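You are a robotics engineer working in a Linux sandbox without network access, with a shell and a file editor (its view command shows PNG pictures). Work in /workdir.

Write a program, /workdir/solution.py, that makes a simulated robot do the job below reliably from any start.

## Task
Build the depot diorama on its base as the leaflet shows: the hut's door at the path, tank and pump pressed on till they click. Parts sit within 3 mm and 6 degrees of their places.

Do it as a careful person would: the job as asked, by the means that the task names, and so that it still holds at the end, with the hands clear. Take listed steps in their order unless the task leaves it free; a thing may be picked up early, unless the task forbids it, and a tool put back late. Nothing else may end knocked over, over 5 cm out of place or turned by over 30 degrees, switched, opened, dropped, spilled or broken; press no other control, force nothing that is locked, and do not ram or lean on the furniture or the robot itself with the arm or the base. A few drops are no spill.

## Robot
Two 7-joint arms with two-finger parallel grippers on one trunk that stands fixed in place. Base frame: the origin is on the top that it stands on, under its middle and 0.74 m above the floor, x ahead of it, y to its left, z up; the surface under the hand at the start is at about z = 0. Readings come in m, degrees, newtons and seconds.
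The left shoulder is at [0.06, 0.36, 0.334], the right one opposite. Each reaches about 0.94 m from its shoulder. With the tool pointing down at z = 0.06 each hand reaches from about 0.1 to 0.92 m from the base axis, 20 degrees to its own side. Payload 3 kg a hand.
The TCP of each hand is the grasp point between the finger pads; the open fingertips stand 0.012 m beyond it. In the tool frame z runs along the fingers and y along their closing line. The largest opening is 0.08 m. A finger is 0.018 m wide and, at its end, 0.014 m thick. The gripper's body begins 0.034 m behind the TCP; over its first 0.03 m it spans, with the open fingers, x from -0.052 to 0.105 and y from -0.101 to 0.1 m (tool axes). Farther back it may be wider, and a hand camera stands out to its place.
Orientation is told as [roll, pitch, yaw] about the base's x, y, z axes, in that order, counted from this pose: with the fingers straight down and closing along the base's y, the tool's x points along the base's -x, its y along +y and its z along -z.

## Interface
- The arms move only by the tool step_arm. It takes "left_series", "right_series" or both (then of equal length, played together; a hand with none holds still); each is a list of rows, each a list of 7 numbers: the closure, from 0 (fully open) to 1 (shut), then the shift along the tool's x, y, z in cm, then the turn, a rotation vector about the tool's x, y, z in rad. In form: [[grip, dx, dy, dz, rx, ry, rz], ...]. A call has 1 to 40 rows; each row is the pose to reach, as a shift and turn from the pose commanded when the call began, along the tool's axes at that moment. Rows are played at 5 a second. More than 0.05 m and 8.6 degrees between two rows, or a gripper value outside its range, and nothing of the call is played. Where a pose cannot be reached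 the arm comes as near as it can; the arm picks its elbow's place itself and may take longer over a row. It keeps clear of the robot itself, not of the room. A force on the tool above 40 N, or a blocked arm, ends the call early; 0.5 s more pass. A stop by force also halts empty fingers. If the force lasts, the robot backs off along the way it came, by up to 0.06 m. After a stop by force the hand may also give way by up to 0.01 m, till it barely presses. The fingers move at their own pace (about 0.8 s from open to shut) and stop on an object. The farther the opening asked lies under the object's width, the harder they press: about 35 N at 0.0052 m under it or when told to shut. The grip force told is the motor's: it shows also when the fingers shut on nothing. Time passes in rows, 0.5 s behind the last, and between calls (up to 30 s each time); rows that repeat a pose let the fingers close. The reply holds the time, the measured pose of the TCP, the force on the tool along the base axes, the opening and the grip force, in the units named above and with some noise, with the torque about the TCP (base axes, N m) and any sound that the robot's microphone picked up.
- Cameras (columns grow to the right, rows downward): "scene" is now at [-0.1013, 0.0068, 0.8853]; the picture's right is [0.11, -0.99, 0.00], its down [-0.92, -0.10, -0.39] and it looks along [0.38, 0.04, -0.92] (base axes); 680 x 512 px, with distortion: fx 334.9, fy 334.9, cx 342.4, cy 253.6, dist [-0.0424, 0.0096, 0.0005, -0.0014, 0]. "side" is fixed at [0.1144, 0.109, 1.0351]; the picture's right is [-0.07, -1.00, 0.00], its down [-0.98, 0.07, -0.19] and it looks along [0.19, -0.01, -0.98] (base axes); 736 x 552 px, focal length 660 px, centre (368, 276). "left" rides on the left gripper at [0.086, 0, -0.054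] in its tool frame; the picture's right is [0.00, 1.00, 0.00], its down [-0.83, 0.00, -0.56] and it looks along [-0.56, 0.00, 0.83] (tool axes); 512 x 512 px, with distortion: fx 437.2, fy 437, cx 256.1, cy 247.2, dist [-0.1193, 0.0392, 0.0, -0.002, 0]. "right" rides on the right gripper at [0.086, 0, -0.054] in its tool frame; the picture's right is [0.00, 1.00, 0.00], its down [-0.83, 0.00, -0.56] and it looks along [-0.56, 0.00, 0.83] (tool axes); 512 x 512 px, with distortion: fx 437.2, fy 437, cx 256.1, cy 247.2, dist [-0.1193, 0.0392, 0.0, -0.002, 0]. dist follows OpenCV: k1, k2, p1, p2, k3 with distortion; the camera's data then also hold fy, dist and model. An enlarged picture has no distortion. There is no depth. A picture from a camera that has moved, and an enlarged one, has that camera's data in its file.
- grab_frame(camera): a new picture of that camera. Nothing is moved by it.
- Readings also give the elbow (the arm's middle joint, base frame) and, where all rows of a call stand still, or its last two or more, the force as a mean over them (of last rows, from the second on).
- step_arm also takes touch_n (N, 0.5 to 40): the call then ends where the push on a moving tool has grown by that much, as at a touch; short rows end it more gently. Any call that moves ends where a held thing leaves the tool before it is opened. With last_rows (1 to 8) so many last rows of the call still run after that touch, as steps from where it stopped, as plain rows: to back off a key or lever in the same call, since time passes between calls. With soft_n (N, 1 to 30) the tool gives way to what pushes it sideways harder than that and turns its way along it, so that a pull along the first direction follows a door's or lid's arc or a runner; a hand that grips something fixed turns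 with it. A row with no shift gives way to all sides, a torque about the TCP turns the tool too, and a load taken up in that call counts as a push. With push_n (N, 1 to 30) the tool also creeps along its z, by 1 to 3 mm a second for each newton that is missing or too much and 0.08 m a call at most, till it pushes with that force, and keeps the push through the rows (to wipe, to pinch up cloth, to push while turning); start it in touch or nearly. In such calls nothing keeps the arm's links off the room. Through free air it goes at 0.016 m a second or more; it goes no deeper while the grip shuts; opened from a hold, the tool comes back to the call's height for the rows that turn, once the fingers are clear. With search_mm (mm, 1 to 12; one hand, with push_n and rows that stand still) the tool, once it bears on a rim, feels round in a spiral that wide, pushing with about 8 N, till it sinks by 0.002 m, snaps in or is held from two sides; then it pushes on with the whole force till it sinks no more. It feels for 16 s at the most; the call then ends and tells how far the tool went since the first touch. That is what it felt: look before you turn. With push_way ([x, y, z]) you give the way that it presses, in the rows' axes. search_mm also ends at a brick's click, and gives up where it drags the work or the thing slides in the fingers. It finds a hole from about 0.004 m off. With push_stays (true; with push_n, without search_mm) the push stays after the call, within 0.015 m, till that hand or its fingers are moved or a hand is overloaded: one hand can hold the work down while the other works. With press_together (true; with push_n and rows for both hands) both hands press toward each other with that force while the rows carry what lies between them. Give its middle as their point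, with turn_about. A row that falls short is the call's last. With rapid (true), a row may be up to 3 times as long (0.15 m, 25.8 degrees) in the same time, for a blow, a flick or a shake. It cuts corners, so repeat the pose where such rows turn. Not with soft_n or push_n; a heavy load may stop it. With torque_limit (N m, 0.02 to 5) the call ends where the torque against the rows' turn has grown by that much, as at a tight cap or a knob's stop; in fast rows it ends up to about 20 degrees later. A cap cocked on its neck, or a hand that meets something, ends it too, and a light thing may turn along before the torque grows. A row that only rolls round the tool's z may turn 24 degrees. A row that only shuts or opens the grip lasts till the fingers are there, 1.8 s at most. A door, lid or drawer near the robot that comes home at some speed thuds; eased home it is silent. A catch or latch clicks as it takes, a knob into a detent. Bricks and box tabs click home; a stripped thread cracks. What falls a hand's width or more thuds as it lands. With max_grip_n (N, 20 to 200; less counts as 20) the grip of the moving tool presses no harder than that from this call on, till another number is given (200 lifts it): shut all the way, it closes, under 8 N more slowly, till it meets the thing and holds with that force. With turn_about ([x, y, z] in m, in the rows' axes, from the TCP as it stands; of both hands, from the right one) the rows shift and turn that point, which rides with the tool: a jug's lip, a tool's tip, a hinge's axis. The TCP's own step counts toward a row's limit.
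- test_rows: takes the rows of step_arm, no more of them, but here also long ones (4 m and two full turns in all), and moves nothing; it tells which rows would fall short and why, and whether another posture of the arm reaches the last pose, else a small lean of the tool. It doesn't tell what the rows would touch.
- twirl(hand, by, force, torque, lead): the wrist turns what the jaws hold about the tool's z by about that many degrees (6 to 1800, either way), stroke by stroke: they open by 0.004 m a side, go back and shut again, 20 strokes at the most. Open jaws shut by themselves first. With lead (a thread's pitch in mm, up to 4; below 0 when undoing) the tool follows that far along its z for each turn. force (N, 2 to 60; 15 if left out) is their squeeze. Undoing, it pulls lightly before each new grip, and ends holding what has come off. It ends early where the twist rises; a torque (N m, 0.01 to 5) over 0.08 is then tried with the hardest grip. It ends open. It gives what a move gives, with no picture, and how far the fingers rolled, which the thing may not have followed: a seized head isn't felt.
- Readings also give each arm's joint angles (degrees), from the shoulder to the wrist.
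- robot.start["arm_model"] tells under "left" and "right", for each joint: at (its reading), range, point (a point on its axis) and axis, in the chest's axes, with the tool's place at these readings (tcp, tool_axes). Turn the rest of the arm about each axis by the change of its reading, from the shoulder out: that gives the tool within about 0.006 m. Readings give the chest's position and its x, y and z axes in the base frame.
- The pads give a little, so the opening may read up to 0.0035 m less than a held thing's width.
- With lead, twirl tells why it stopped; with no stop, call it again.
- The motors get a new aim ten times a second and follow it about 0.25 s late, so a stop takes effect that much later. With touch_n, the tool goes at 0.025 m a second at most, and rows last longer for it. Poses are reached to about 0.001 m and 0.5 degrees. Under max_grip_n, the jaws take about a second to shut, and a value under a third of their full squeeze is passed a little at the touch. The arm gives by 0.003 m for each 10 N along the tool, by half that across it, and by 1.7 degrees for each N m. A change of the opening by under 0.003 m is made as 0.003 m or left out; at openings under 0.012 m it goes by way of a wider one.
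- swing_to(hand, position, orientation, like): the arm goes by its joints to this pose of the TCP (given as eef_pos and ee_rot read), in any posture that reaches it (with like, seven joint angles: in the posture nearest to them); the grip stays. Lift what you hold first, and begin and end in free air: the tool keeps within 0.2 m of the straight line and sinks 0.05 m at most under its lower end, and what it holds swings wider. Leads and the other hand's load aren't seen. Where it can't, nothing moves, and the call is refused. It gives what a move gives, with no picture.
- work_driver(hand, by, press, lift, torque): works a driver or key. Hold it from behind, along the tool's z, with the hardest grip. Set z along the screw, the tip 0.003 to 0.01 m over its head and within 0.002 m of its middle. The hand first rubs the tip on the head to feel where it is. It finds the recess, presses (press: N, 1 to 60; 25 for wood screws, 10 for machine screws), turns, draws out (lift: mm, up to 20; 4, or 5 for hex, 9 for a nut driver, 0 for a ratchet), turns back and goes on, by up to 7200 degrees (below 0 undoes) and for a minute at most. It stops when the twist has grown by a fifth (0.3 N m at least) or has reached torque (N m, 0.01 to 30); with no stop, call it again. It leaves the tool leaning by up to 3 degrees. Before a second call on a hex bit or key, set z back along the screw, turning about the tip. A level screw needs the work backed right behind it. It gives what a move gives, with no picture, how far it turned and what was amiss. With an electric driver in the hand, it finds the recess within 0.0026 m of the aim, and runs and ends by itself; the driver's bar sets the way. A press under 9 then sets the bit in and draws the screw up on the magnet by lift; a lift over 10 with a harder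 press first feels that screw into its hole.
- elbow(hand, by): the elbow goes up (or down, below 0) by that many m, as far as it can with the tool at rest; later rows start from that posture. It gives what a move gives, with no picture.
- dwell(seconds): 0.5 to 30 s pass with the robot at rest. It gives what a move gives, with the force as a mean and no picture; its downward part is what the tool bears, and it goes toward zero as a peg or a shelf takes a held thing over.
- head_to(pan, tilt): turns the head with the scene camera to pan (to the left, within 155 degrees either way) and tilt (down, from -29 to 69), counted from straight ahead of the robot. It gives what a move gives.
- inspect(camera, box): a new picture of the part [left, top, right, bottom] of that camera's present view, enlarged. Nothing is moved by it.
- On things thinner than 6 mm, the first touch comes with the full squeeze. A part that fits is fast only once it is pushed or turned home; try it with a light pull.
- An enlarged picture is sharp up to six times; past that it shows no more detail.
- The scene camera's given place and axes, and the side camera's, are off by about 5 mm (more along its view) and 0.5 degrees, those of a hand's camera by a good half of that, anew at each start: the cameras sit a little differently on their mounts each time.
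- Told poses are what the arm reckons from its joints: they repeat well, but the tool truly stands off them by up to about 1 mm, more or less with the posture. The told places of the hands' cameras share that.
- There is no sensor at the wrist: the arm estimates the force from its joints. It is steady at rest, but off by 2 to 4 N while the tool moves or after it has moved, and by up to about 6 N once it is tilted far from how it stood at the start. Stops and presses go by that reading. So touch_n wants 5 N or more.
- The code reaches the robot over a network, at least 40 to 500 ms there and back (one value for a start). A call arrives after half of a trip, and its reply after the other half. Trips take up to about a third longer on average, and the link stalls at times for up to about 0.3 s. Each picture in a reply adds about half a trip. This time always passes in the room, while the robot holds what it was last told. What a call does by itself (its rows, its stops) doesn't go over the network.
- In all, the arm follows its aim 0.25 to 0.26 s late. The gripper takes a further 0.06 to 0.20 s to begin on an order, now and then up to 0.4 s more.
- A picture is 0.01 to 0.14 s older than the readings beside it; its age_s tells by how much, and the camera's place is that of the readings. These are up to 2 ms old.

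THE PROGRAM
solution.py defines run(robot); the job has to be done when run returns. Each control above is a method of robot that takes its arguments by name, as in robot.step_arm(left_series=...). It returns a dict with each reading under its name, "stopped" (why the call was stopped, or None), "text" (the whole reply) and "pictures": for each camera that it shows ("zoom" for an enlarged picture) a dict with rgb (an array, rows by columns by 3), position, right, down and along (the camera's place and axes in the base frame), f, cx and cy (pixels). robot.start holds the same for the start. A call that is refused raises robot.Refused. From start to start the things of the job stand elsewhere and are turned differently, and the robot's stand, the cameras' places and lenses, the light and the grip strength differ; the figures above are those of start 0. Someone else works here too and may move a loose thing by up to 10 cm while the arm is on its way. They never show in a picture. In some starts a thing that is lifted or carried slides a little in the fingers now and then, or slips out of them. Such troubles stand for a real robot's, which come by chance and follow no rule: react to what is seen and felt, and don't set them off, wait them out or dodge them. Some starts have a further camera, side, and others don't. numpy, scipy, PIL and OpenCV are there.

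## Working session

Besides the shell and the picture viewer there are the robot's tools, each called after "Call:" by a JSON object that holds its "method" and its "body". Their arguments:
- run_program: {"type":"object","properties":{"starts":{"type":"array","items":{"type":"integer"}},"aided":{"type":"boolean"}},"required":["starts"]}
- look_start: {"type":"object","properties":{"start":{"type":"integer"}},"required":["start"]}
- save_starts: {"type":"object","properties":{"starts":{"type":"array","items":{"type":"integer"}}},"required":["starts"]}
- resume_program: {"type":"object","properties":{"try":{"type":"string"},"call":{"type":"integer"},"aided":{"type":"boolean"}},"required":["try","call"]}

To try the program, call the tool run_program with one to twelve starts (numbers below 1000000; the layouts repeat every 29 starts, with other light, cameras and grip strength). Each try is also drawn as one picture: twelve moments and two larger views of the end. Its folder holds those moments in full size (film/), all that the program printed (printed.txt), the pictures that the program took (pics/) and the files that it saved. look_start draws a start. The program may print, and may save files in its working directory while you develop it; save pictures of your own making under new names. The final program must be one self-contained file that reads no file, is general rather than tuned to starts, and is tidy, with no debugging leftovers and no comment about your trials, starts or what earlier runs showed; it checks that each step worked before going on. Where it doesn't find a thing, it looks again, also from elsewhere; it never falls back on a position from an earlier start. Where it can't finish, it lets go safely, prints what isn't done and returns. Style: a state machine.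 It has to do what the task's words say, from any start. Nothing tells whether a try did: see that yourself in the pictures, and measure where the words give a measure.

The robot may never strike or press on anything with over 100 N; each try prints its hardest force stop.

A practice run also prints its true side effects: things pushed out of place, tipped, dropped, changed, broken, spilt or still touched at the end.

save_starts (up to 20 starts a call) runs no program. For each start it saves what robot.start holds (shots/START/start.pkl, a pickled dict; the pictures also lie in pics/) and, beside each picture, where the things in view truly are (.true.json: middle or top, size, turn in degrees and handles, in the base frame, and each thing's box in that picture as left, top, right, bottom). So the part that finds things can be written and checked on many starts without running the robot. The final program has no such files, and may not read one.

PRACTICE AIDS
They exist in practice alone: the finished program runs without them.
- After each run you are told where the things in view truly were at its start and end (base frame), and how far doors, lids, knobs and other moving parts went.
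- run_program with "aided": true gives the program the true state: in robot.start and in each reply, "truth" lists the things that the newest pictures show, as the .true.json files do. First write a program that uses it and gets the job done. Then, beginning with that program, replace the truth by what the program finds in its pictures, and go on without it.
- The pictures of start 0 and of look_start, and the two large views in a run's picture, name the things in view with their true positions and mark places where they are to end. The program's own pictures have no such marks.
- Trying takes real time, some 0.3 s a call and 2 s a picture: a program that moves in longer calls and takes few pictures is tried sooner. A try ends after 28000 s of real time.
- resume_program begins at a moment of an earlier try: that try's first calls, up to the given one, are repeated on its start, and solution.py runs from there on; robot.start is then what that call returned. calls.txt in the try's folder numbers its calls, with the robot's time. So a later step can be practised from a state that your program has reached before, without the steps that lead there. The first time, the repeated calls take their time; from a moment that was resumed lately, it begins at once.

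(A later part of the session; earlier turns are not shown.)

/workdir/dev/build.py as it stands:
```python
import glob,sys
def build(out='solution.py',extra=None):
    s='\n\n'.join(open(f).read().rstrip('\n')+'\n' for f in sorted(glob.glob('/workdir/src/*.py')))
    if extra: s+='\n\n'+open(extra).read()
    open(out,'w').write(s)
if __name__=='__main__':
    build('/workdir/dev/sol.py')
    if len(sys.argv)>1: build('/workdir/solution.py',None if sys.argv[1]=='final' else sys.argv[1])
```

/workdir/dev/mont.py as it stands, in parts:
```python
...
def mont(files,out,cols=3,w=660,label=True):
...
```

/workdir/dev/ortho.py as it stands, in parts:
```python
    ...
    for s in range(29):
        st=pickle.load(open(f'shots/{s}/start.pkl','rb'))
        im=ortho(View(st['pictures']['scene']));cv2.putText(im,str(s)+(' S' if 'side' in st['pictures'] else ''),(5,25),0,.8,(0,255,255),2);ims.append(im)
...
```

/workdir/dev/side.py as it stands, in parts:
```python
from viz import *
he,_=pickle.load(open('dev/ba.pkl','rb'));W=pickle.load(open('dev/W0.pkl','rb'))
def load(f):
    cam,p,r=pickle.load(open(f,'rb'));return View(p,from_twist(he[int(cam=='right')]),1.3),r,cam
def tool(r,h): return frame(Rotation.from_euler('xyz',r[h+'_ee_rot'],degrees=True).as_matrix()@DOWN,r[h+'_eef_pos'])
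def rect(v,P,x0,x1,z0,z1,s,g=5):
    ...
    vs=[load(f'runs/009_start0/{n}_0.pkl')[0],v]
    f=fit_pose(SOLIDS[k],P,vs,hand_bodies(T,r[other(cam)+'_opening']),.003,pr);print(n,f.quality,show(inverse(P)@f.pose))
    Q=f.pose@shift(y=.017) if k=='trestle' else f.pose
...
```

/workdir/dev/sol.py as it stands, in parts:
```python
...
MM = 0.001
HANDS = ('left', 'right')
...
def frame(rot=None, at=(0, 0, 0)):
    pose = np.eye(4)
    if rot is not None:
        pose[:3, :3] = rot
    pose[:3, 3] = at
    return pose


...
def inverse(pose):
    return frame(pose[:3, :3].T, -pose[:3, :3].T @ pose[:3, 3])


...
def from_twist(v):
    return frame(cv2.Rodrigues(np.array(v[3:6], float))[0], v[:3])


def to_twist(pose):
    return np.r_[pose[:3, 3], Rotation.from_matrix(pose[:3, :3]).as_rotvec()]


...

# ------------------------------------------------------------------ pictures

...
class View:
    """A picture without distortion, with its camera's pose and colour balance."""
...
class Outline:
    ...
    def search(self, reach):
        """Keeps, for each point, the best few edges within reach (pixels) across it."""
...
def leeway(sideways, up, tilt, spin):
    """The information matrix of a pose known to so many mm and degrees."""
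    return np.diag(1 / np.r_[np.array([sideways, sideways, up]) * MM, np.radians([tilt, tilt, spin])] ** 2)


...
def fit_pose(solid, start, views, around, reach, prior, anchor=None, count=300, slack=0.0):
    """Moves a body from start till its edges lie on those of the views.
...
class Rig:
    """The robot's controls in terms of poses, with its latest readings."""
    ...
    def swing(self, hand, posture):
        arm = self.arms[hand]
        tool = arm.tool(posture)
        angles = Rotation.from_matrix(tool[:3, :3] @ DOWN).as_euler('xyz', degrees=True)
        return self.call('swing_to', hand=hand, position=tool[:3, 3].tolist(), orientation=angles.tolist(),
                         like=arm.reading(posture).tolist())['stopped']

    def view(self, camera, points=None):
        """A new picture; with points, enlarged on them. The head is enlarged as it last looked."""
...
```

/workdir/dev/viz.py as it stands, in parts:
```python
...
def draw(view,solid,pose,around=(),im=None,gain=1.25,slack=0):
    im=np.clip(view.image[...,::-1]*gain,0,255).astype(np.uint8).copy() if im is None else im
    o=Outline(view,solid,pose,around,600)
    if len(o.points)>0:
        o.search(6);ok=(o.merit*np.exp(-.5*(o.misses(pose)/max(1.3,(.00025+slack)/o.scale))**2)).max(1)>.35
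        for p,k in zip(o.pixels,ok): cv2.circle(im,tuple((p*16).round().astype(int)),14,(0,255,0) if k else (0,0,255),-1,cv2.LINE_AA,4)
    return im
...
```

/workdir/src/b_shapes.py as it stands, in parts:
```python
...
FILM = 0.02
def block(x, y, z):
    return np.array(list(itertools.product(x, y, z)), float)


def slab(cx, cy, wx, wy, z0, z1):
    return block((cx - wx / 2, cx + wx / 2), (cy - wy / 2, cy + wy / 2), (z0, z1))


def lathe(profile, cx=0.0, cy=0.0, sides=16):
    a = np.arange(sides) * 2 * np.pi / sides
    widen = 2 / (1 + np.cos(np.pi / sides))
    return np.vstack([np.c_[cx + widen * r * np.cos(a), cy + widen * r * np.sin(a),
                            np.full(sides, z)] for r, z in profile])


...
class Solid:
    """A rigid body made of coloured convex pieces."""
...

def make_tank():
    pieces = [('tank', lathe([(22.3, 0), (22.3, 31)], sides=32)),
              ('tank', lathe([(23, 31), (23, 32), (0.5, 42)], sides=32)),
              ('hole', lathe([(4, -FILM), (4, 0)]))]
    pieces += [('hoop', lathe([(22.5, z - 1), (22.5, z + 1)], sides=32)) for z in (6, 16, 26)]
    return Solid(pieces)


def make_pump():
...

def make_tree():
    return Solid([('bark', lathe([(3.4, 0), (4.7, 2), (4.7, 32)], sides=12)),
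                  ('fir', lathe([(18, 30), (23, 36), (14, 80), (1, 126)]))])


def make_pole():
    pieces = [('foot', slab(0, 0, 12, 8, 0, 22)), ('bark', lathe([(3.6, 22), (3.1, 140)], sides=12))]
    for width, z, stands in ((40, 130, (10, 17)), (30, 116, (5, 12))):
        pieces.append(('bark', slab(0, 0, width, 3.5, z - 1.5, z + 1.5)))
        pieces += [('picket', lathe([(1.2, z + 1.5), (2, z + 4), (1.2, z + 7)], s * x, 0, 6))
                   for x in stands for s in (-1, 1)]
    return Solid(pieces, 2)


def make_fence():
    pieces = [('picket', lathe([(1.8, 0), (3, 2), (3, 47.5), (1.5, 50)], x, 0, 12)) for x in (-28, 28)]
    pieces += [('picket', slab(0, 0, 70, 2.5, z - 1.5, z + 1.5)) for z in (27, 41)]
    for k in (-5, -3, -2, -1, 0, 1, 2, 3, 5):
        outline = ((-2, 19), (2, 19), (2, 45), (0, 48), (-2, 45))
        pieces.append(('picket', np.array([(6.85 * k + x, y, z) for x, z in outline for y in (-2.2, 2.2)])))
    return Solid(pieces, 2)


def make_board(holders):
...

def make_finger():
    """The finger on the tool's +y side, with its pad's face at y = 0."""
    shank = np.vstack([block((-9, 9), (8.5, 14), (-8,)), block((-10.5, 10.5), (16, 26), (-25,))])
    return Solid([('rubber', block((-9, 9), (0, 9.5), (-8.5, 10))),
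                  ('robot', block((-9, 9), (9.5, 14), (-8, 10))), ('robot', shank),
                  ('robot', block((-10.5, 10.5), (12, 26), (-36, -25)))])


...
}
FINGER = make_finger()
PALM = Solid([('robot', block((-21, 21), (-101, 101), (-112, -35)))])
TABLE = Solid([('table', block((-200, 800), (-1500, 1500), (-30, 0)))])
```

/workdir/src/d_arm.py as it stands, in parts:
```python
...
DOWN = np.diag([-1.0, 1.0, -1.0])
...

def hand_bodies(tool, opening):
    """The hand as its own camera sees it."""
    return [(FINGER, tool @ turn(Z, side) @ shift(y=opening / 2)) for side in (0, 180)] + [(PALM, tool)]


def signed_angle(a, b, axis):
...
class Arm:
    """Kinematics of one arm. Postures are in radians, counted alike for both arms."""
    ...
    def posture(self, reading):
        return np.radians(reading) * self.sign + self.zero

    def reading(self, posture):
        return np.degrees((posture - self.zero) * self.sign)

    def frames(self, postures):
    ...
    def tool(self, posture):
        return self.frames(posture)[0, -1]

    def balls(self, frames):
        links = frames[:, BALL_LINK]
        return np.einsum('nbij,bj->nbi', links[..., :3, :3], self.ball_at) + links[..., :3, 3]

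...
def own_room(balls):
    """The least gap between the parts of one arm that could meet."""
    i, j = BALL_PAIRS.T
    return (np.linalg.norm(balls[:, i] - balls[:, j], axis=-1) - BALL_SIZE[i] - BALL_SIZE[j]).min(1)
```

View /tmp/m1.png

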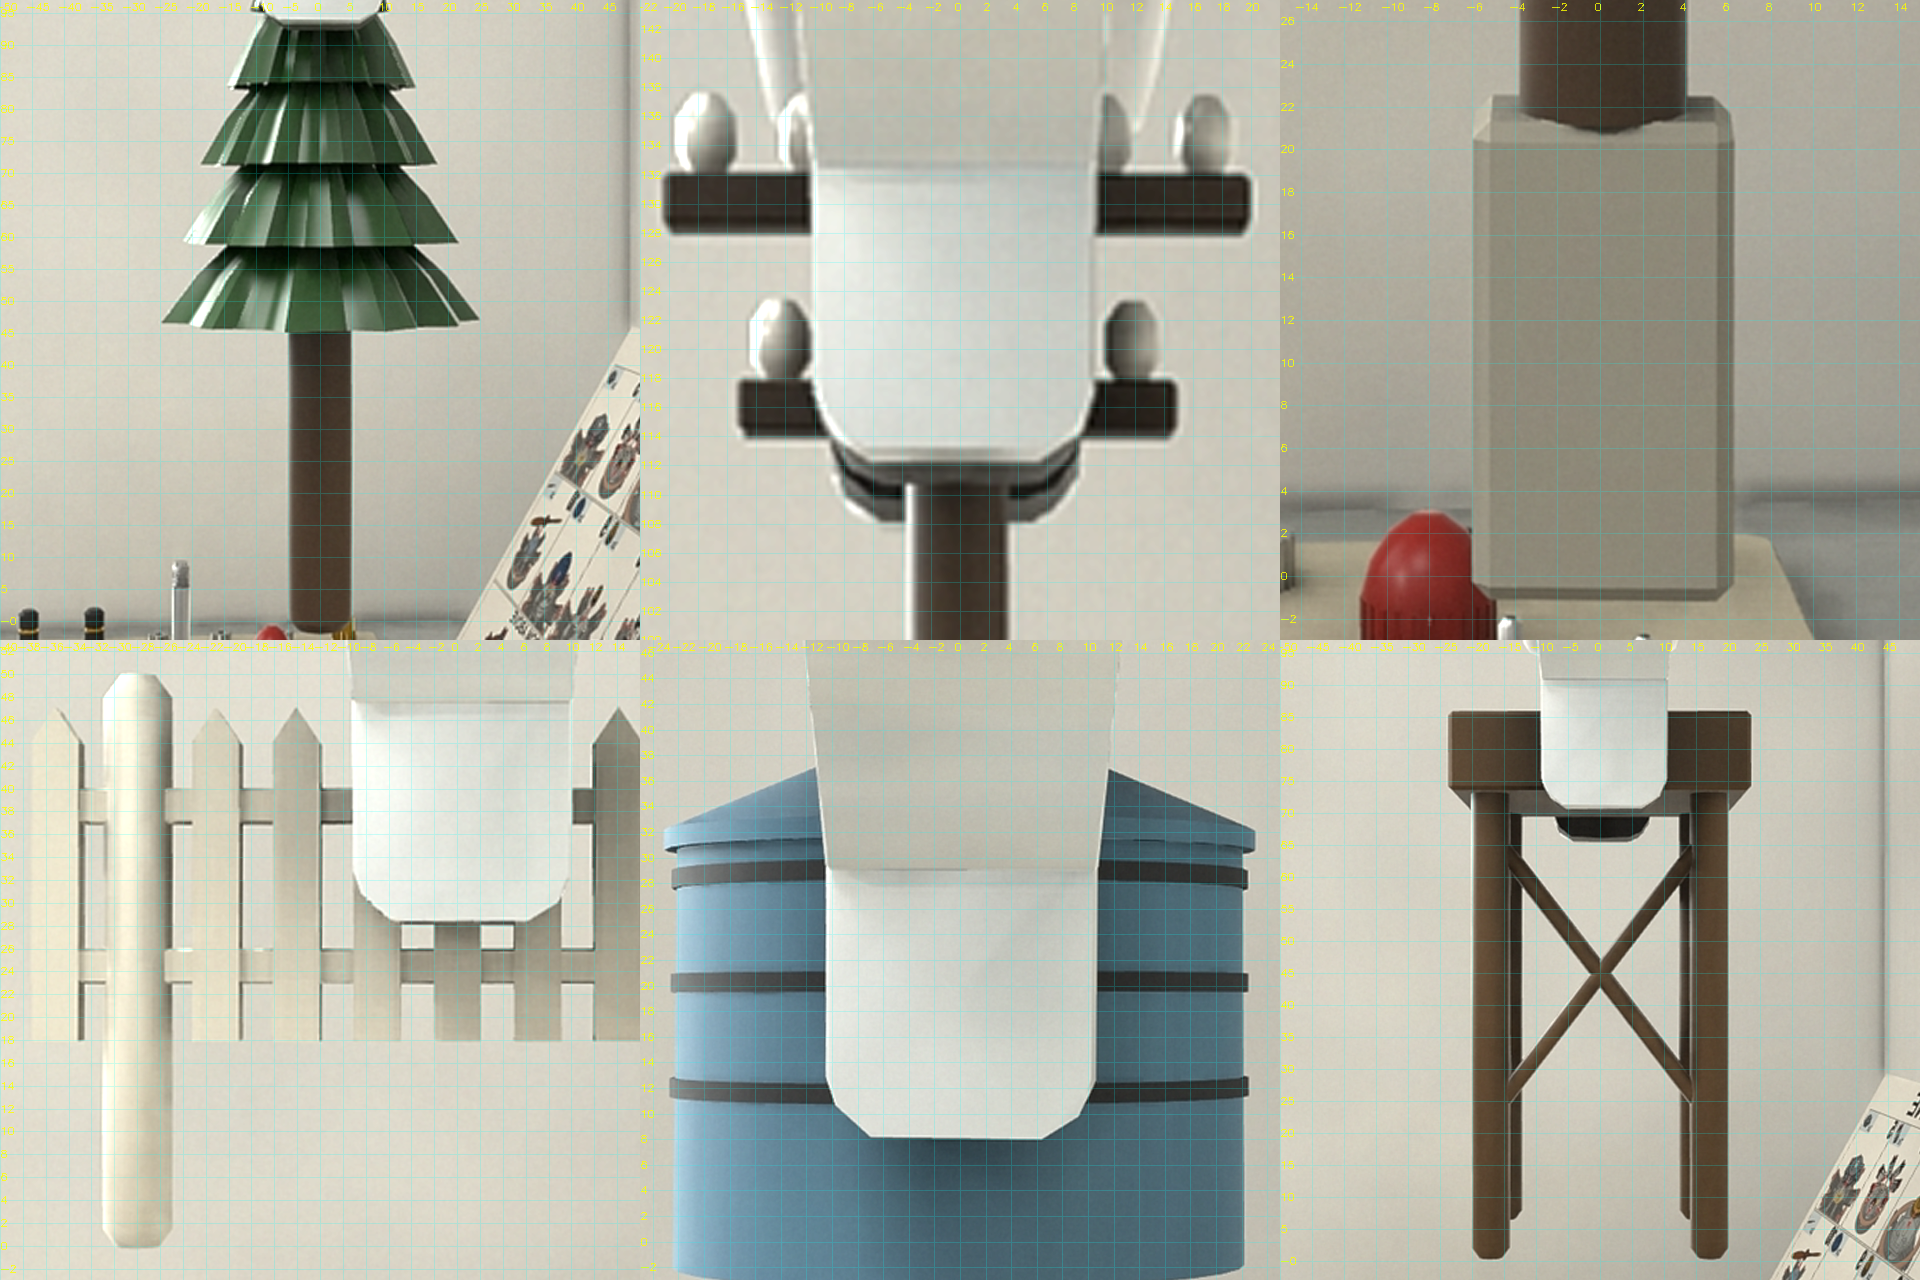

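```bash
cd /workdir && cat > dev/edit.py <<'E'
import re
def swap(path,name,new):
    """replace a top-level def/class (or, with 'Class.method', a method) by new text"""
    s=open(path).read()
    if '.' in name:
        c,m=name.split('.');a=re.search(rf'^class {c}\b',s,re.M).start()
        k=re.compile(rf'^(    @\w+\n)?    def {m}\(',re.M).search(s,a);e=re.compile(r'^(?:    def |    @|\S)',re.M).search(s,k.end())
    else:
        k=re.search(rf'^(def|class) {name}\b',s,re.M);e=re.compile(r'^\S',re.M).search(s,k.end())
    end=e.start() if e else len(s);old=s[k.start():end];tail=old[len(old.rstrip('\n')):]
    open(path,'w').write(s[:k.start()]+(new.strip('\n')+tail if new.strip() else '')+s[end:])
def rep(path,a,b,n=1):
    s=open(path).read();assert s.count(a)==n,(s.count(a),a);open(path,'w').write(s.replace(a,b))
E
python3 - <<'E'
import sys;sys.path.insert(0,'dev')
from edit import *
p='src/b_shapes.py'
swap(p,'make_tank','''
def make_tank():
    pieces = [('tank', lathe([(22.2, 0), (22.2, 33)], sides=32)),
              ('tank', lathe([(23, 33), (23, 34.2), (0.5, 42)], sides=32)),
              ('hole', lathe([(4, -FILM), (4, 0)]))]
    pieces += [('hoop', lathe([(22.5, z - 0.75), (22.5, z + 0.75)], sides=32)) for z in (14, 22.2, 30.4)]
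    return Solid(pieces)
''')
swap(p,'make_tree','''
def make_tree():
    tiers = [('fir', lathe([(23 - 3.05 * k, 48 + 12 * k), (0.3, 78 + 12 * k)])) for k in range(5)]
    return Solid([('bark', lathe([(3.7, 0), (4.9, 1.8), (4.9, 48)]))] + tiers)
''')
swap(p,'make_pole','''
def make_pole():
    foot = np.vstack([slab(0, 0, 10.4, 6.4, 0, 22.5), slab(0, 0, 12, 6.4, 1, 21.5), slab(0, 0, 10.4, 8, 1, 21.5)])
    pieces = [('foot', foot), ('bark', lathe([(3.9, 22.5), (3.3, 140)]))]
    for width, z, stands in ((40, 130, (10, 17)), (30, 116, (5, 12))):
        pieces.append(('bark', slab(0, 0, width, 4, z - 2, z + 2)))
        pieces += [('picket', lathe([(1.3, z + 2), (2, z + 4.5), (1, z + 7.5)], s * x, 0, 6))
                   for x in stands for s in (-1, 1)]
    return Solid(pieces, 2)
''')
swap(p,'make_fence','''
def make_fence():
    pieces = [('picket', lathe([(1.8, 0), (3, 1.8), (3, 48.2), (1.8, 50)], x, 0)) for x in (-28, 28)]
    pieces += [('picket', slab(0, 0, 70, 3, z, z + 3)) for z in (23, 37)]
    outline = ((-2, 18), (2, 18), (2, 44), (0, 47), (-2, 44))
    for k in (-5, -3, -2, -1, 0, 1, 2, 3, 5):
        pieces.append(('picket', np.array([(7 * k + x, y, z) for x, z in outline for y in (-2.4, 2.4)])))
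    return Solid(pieces, 2)
''')
swap(p,'make_finger','''
def make_fingers(opening):
    """Both fingers in the tool's frame, so many mm apart."""
    tip = [(s * x, z) for x, z in ((8.8, -8.4), (8.8, 5.6), (7.7, 7.9), (5.6, 9.4)) for s in (-1, 1)]
    pad, back = (np.array([(x, y, z) for x, z in tip for y in ys]) for ys in ((0, 9.45), (9.45, 14.2)))
    shank = np.vstack([block((-8.8, 8.8), (8.4, 14.2), (-8.4,)), block((-10.4, 10.4), (19, 25.5), (-27,))])
    pieces = [('rubber', pad), ('robot', back), ('robot', shank),
              ('robot', block((-10.4, 10.4), (12, 25.5), (-36, -27)))]
    return Solid([(material, (points + (0, opening / 2, 0)) * (1, side, 1))
                  for material, points in pieces for side in (-1, 1)])
''')
rep(p,"FINGER = make_finger()\n","")
swap('src/d_arm.py','hand_bodies','''
def hand_bodies(tool, opening):
    """The hand as its own camera sees it."""
    return [(make_fingers(opening / MM), tool), (PALM, tool)]
''')
E
python3 dev/build.py; cat > dev/t_fing.py <<'E'
from viz import *
he,_=pickle.load(open('dev/ba.pkl','rb'));out=[];ims=[];Zs=[]
for s in range(40):
    st=pickle.load(open(f'shots/{s}/start.pkl','rb'))
    for h in HANDS:
        T=frame(Rotation.from_euler('xyz',st[h+'_ee_rot'],degrees=True).as_matrix()@DOWN,st[h+'_eef_pos']);v=View(st['pictures'][h]);F=make_fingers(st[h+'_opening']/MM)
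        f=fit_pose(F,T,[v],[],.007,leeway(3,3,.3,.3));out.append(np.r_[to_twist(inverse(T)@f.pose)*1000,f.quality,st[h+'_opening'],to_twist(inverse(T)@v.told)*1000]);Zs.append(np.r_[T[:3,3],st[h+'_ee_rot'],st['head pan, tilt']])
        if s==0: print(h,out[-1][:7],'expected',to_twist(inverse(T)@v.told@inverse(from_twist(he[HANDS.index(h)]))@inverse(v.told)@T)*1000)
        if s<2: ims.append(draw(v,F,f.pose)[330:])
out=np.array(out);print(out.mean(0),out.std(0),out.min(0),out.max(0),sep='\n');print(np.min(Zs,0),np.max(Zs,0));mont(ims,'/tmp/m1.png',2,900)
a=Arm('left',st)
for q in ([0,-35,0,-115,0,55,0],[0,-25,0,-110,0,55,0],[0,-20,0,-105,0,55,0]):
    q=np.radians(q);T=a.tool(q);C=T@inverse(frame(Rotation.from_euler('xyz',st['right_ee_rot'],degrees=True).as_matrix()@DOWN,st['right_eef_pos']))@v.told;print(T[:3,3],C[:3,3],C[:3,2],a.reading(q),own_room(a.balls(a.frames(q))))
q=a.posture([32.2,-86.5,38.8,173.7,38.7,91.4,-3.1]);print(own_room(a.balls(a.frames(q))))
E
python3 dev/t_fing.py
```

```text
left [-2.54  0.1   4.18 -3.42  1.29  3.16  0.59] expected [-2.65  0.21  1.6  -1.11  0.47  8.36]
right [ 2.48 -1.83  3.21  1.35  0.81 -1.4   0.55] expected [ 3.28 -2.33 -0.08  0.3   0.71 -2.12]
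[  -0.84    0.03    3.12   -0.23    1.34    0.11    0.54    0.08   85.36    0.2   -53.73 -467.86 -467.49 1519.99]
[2.54 1.87 2.9  2.38 1.18 1.72 0.11 0.   0.61 0.66 0.19 0.95 0.97 0.97]
[  -7.5    -3.72   -4.26   -7.05   -1.45   -4.55    0.2     0.08   84.4    -0.8   -54.1  -470.62 -469.78 1517.68]
[   8.25    5.55    9.56    5.5     4.25    4.43    0.67    0.08   86.6     1.1   -53.   -465.56 -465.44 1521.79]
[  0.07  -0.44   0.24  -0.2   -0.2   -0.1  -12.1   55.2 ] [ 0.66  0.78  0.35  0.1   0.1   0.2  55.1  67.4 ]
[0.3  0.36 0.56] [0.25 0.36 0.65] [ 0.16  0.   -0.99] [ -0. -35.  -0. 115.  -0. 125.  -0.] [0.07]
[0.35 0.36 0.55] [0.3  0.36 0.64] [ 0.07  0.   -1.  ] [ -0. -25.  -0. 110.  -0. 125.  -0.] [0.07]
[0.38 0.36 0.55] [0.33 0.36 0.64] [ 0.07  0.   -1.  ] [ -0. -20.  -0. 105.  -0. 125.  -0.] [0.07]
[-0.]
```

View /tmp/m1.png

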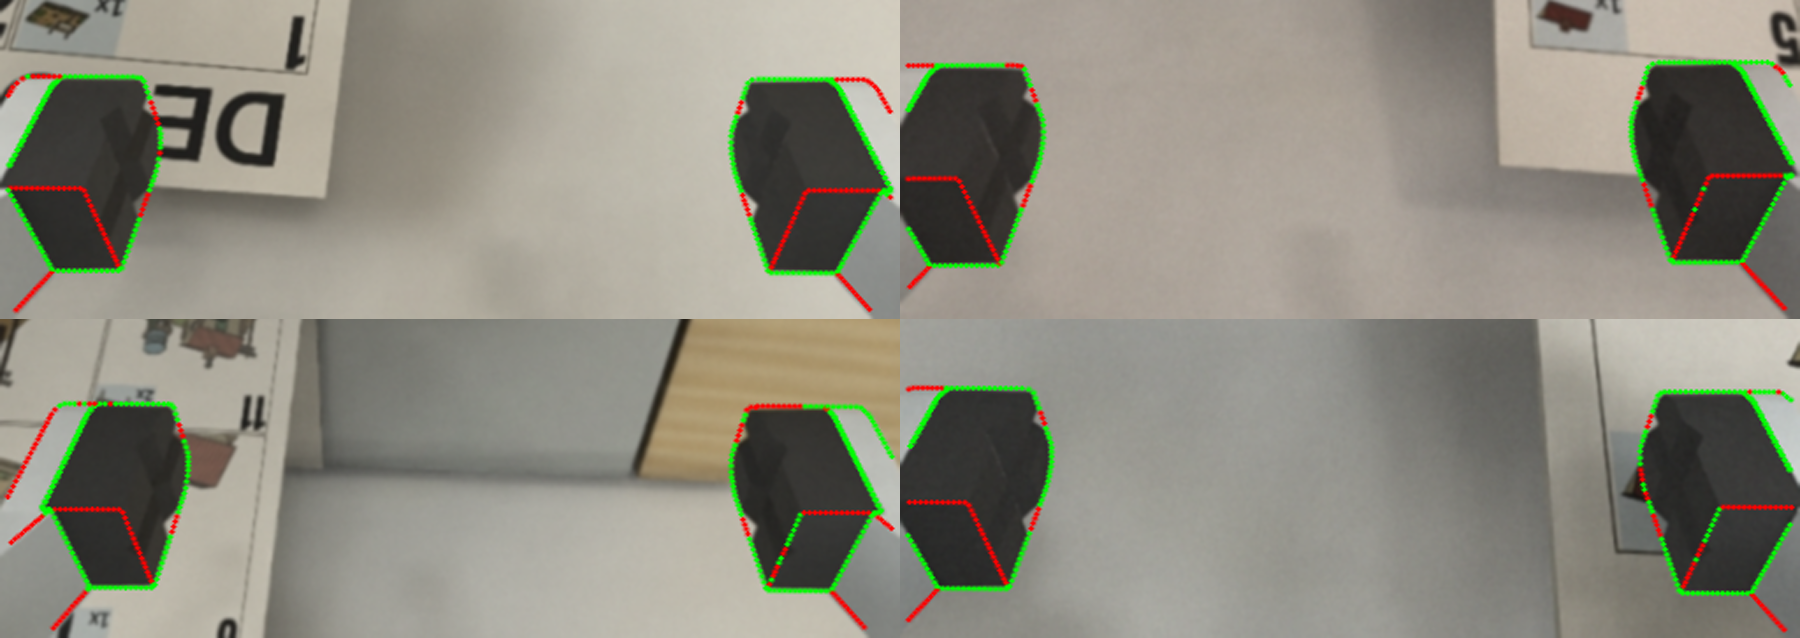

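```bash
cd /workdir && python3 - <<'E'
import sys;sys.path.insert(0,'dev')
from edit import *
p='src/b_shapes.py'
swap(p,'make_fingers','''
def make_fingers(opening):
    """Both fingers in the tool's frame, so many mm apart."""
    tip = [(s * x, z) for x, z in ((8.8, -5.6), (8.8, 8.4), (7.7, 10.7), (5.6, 12.2)) for s in (-1, 1)]
    pad, back = (np.array([(x, y, z) for x, z in tip for y in ys]) for ys in ((0, 9.45), (9.45, 14.2)))
    shank = np.vstack([block((-8.8, 8.8), (8.4, 14.2), (-5.6,)), block((-10.4, 10.4), (19, 25.5), (-24,))])
    pieces = [('rubber', pad), ('robot', back), ('robot', shank),
              ('robot', block((-10.4, 10.4), (12, 25.5), (-35, -24)))]
    return Solid([(material, (points + (0, opening / 2, 0)) * (1, side, 1))
                  for material, points in pieces for side in (-1, 1)])
''')
E
cat > dev/x_survey.py <<'E'
def run(robot):
    import pickle
    rig=Rig(robot);out={'start':{k:v for k,v in robot.start.items()},'views':[]}
    def shot(cam,pts=None):
        v=rig.view(cam,pts);out['views'].append((cam,v.picture,{k:x for k,x in rig.readings.items() if k not in('pictures','text','arm_model')}))
    P=np.radians([0,-25,0,-110,0,55,0])
    for h in HANDS: print(rig.swing(h,P),end=' ')
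    b=[t for t in robot.start['truth'] if t['name']=='diorama base'][0]['centre']
    shot('scene')
    for x0,x1 in ((-.02,.38),(.3,.72)):
        for y in (b[1]-.28,b[1]+.17): shot('scene',block((x0,x1),(y-.25,y+.25),(0,)))
    shot('left');shot('right');rig.swing('left',P+np.radians([50,0,0,0,0,0,0]));shot('left')
    pickle.dump(out,open('survey.pkl','wb'))
E
python3 dev/build.py dev/x_survey.py; cat > /tmp/t.py <<'E'
from side import *
import glob
for f in sorted(glob.glob('runs/009_start0/*_pre.pkl')+glob.glob('runs/009_start0/t*_0.pkl')+glob.glob('runs/009_start0/mast*.pkl')):
    v,r,c=load(f);print(c,to_twist(inverse(tool(r,c))@v.told)*1000)
E
PYTHONPATH=dev python3 /tmp/t.py
```

```text
Traceback (most recent call last):
  File "/tmp/t.py", line 1, in <module>
    from side import *
  File "/workdir/dev/side.py", line 1, in <module>
    from viz import *
  File "/workdir/dev/viz.py", line 2, in <module>
    from sol import *
  File "/workdir/dev/sol.py", line 10, in <module>
    import cv2
ModuleNotFoundError: No module named 'cv2'
```

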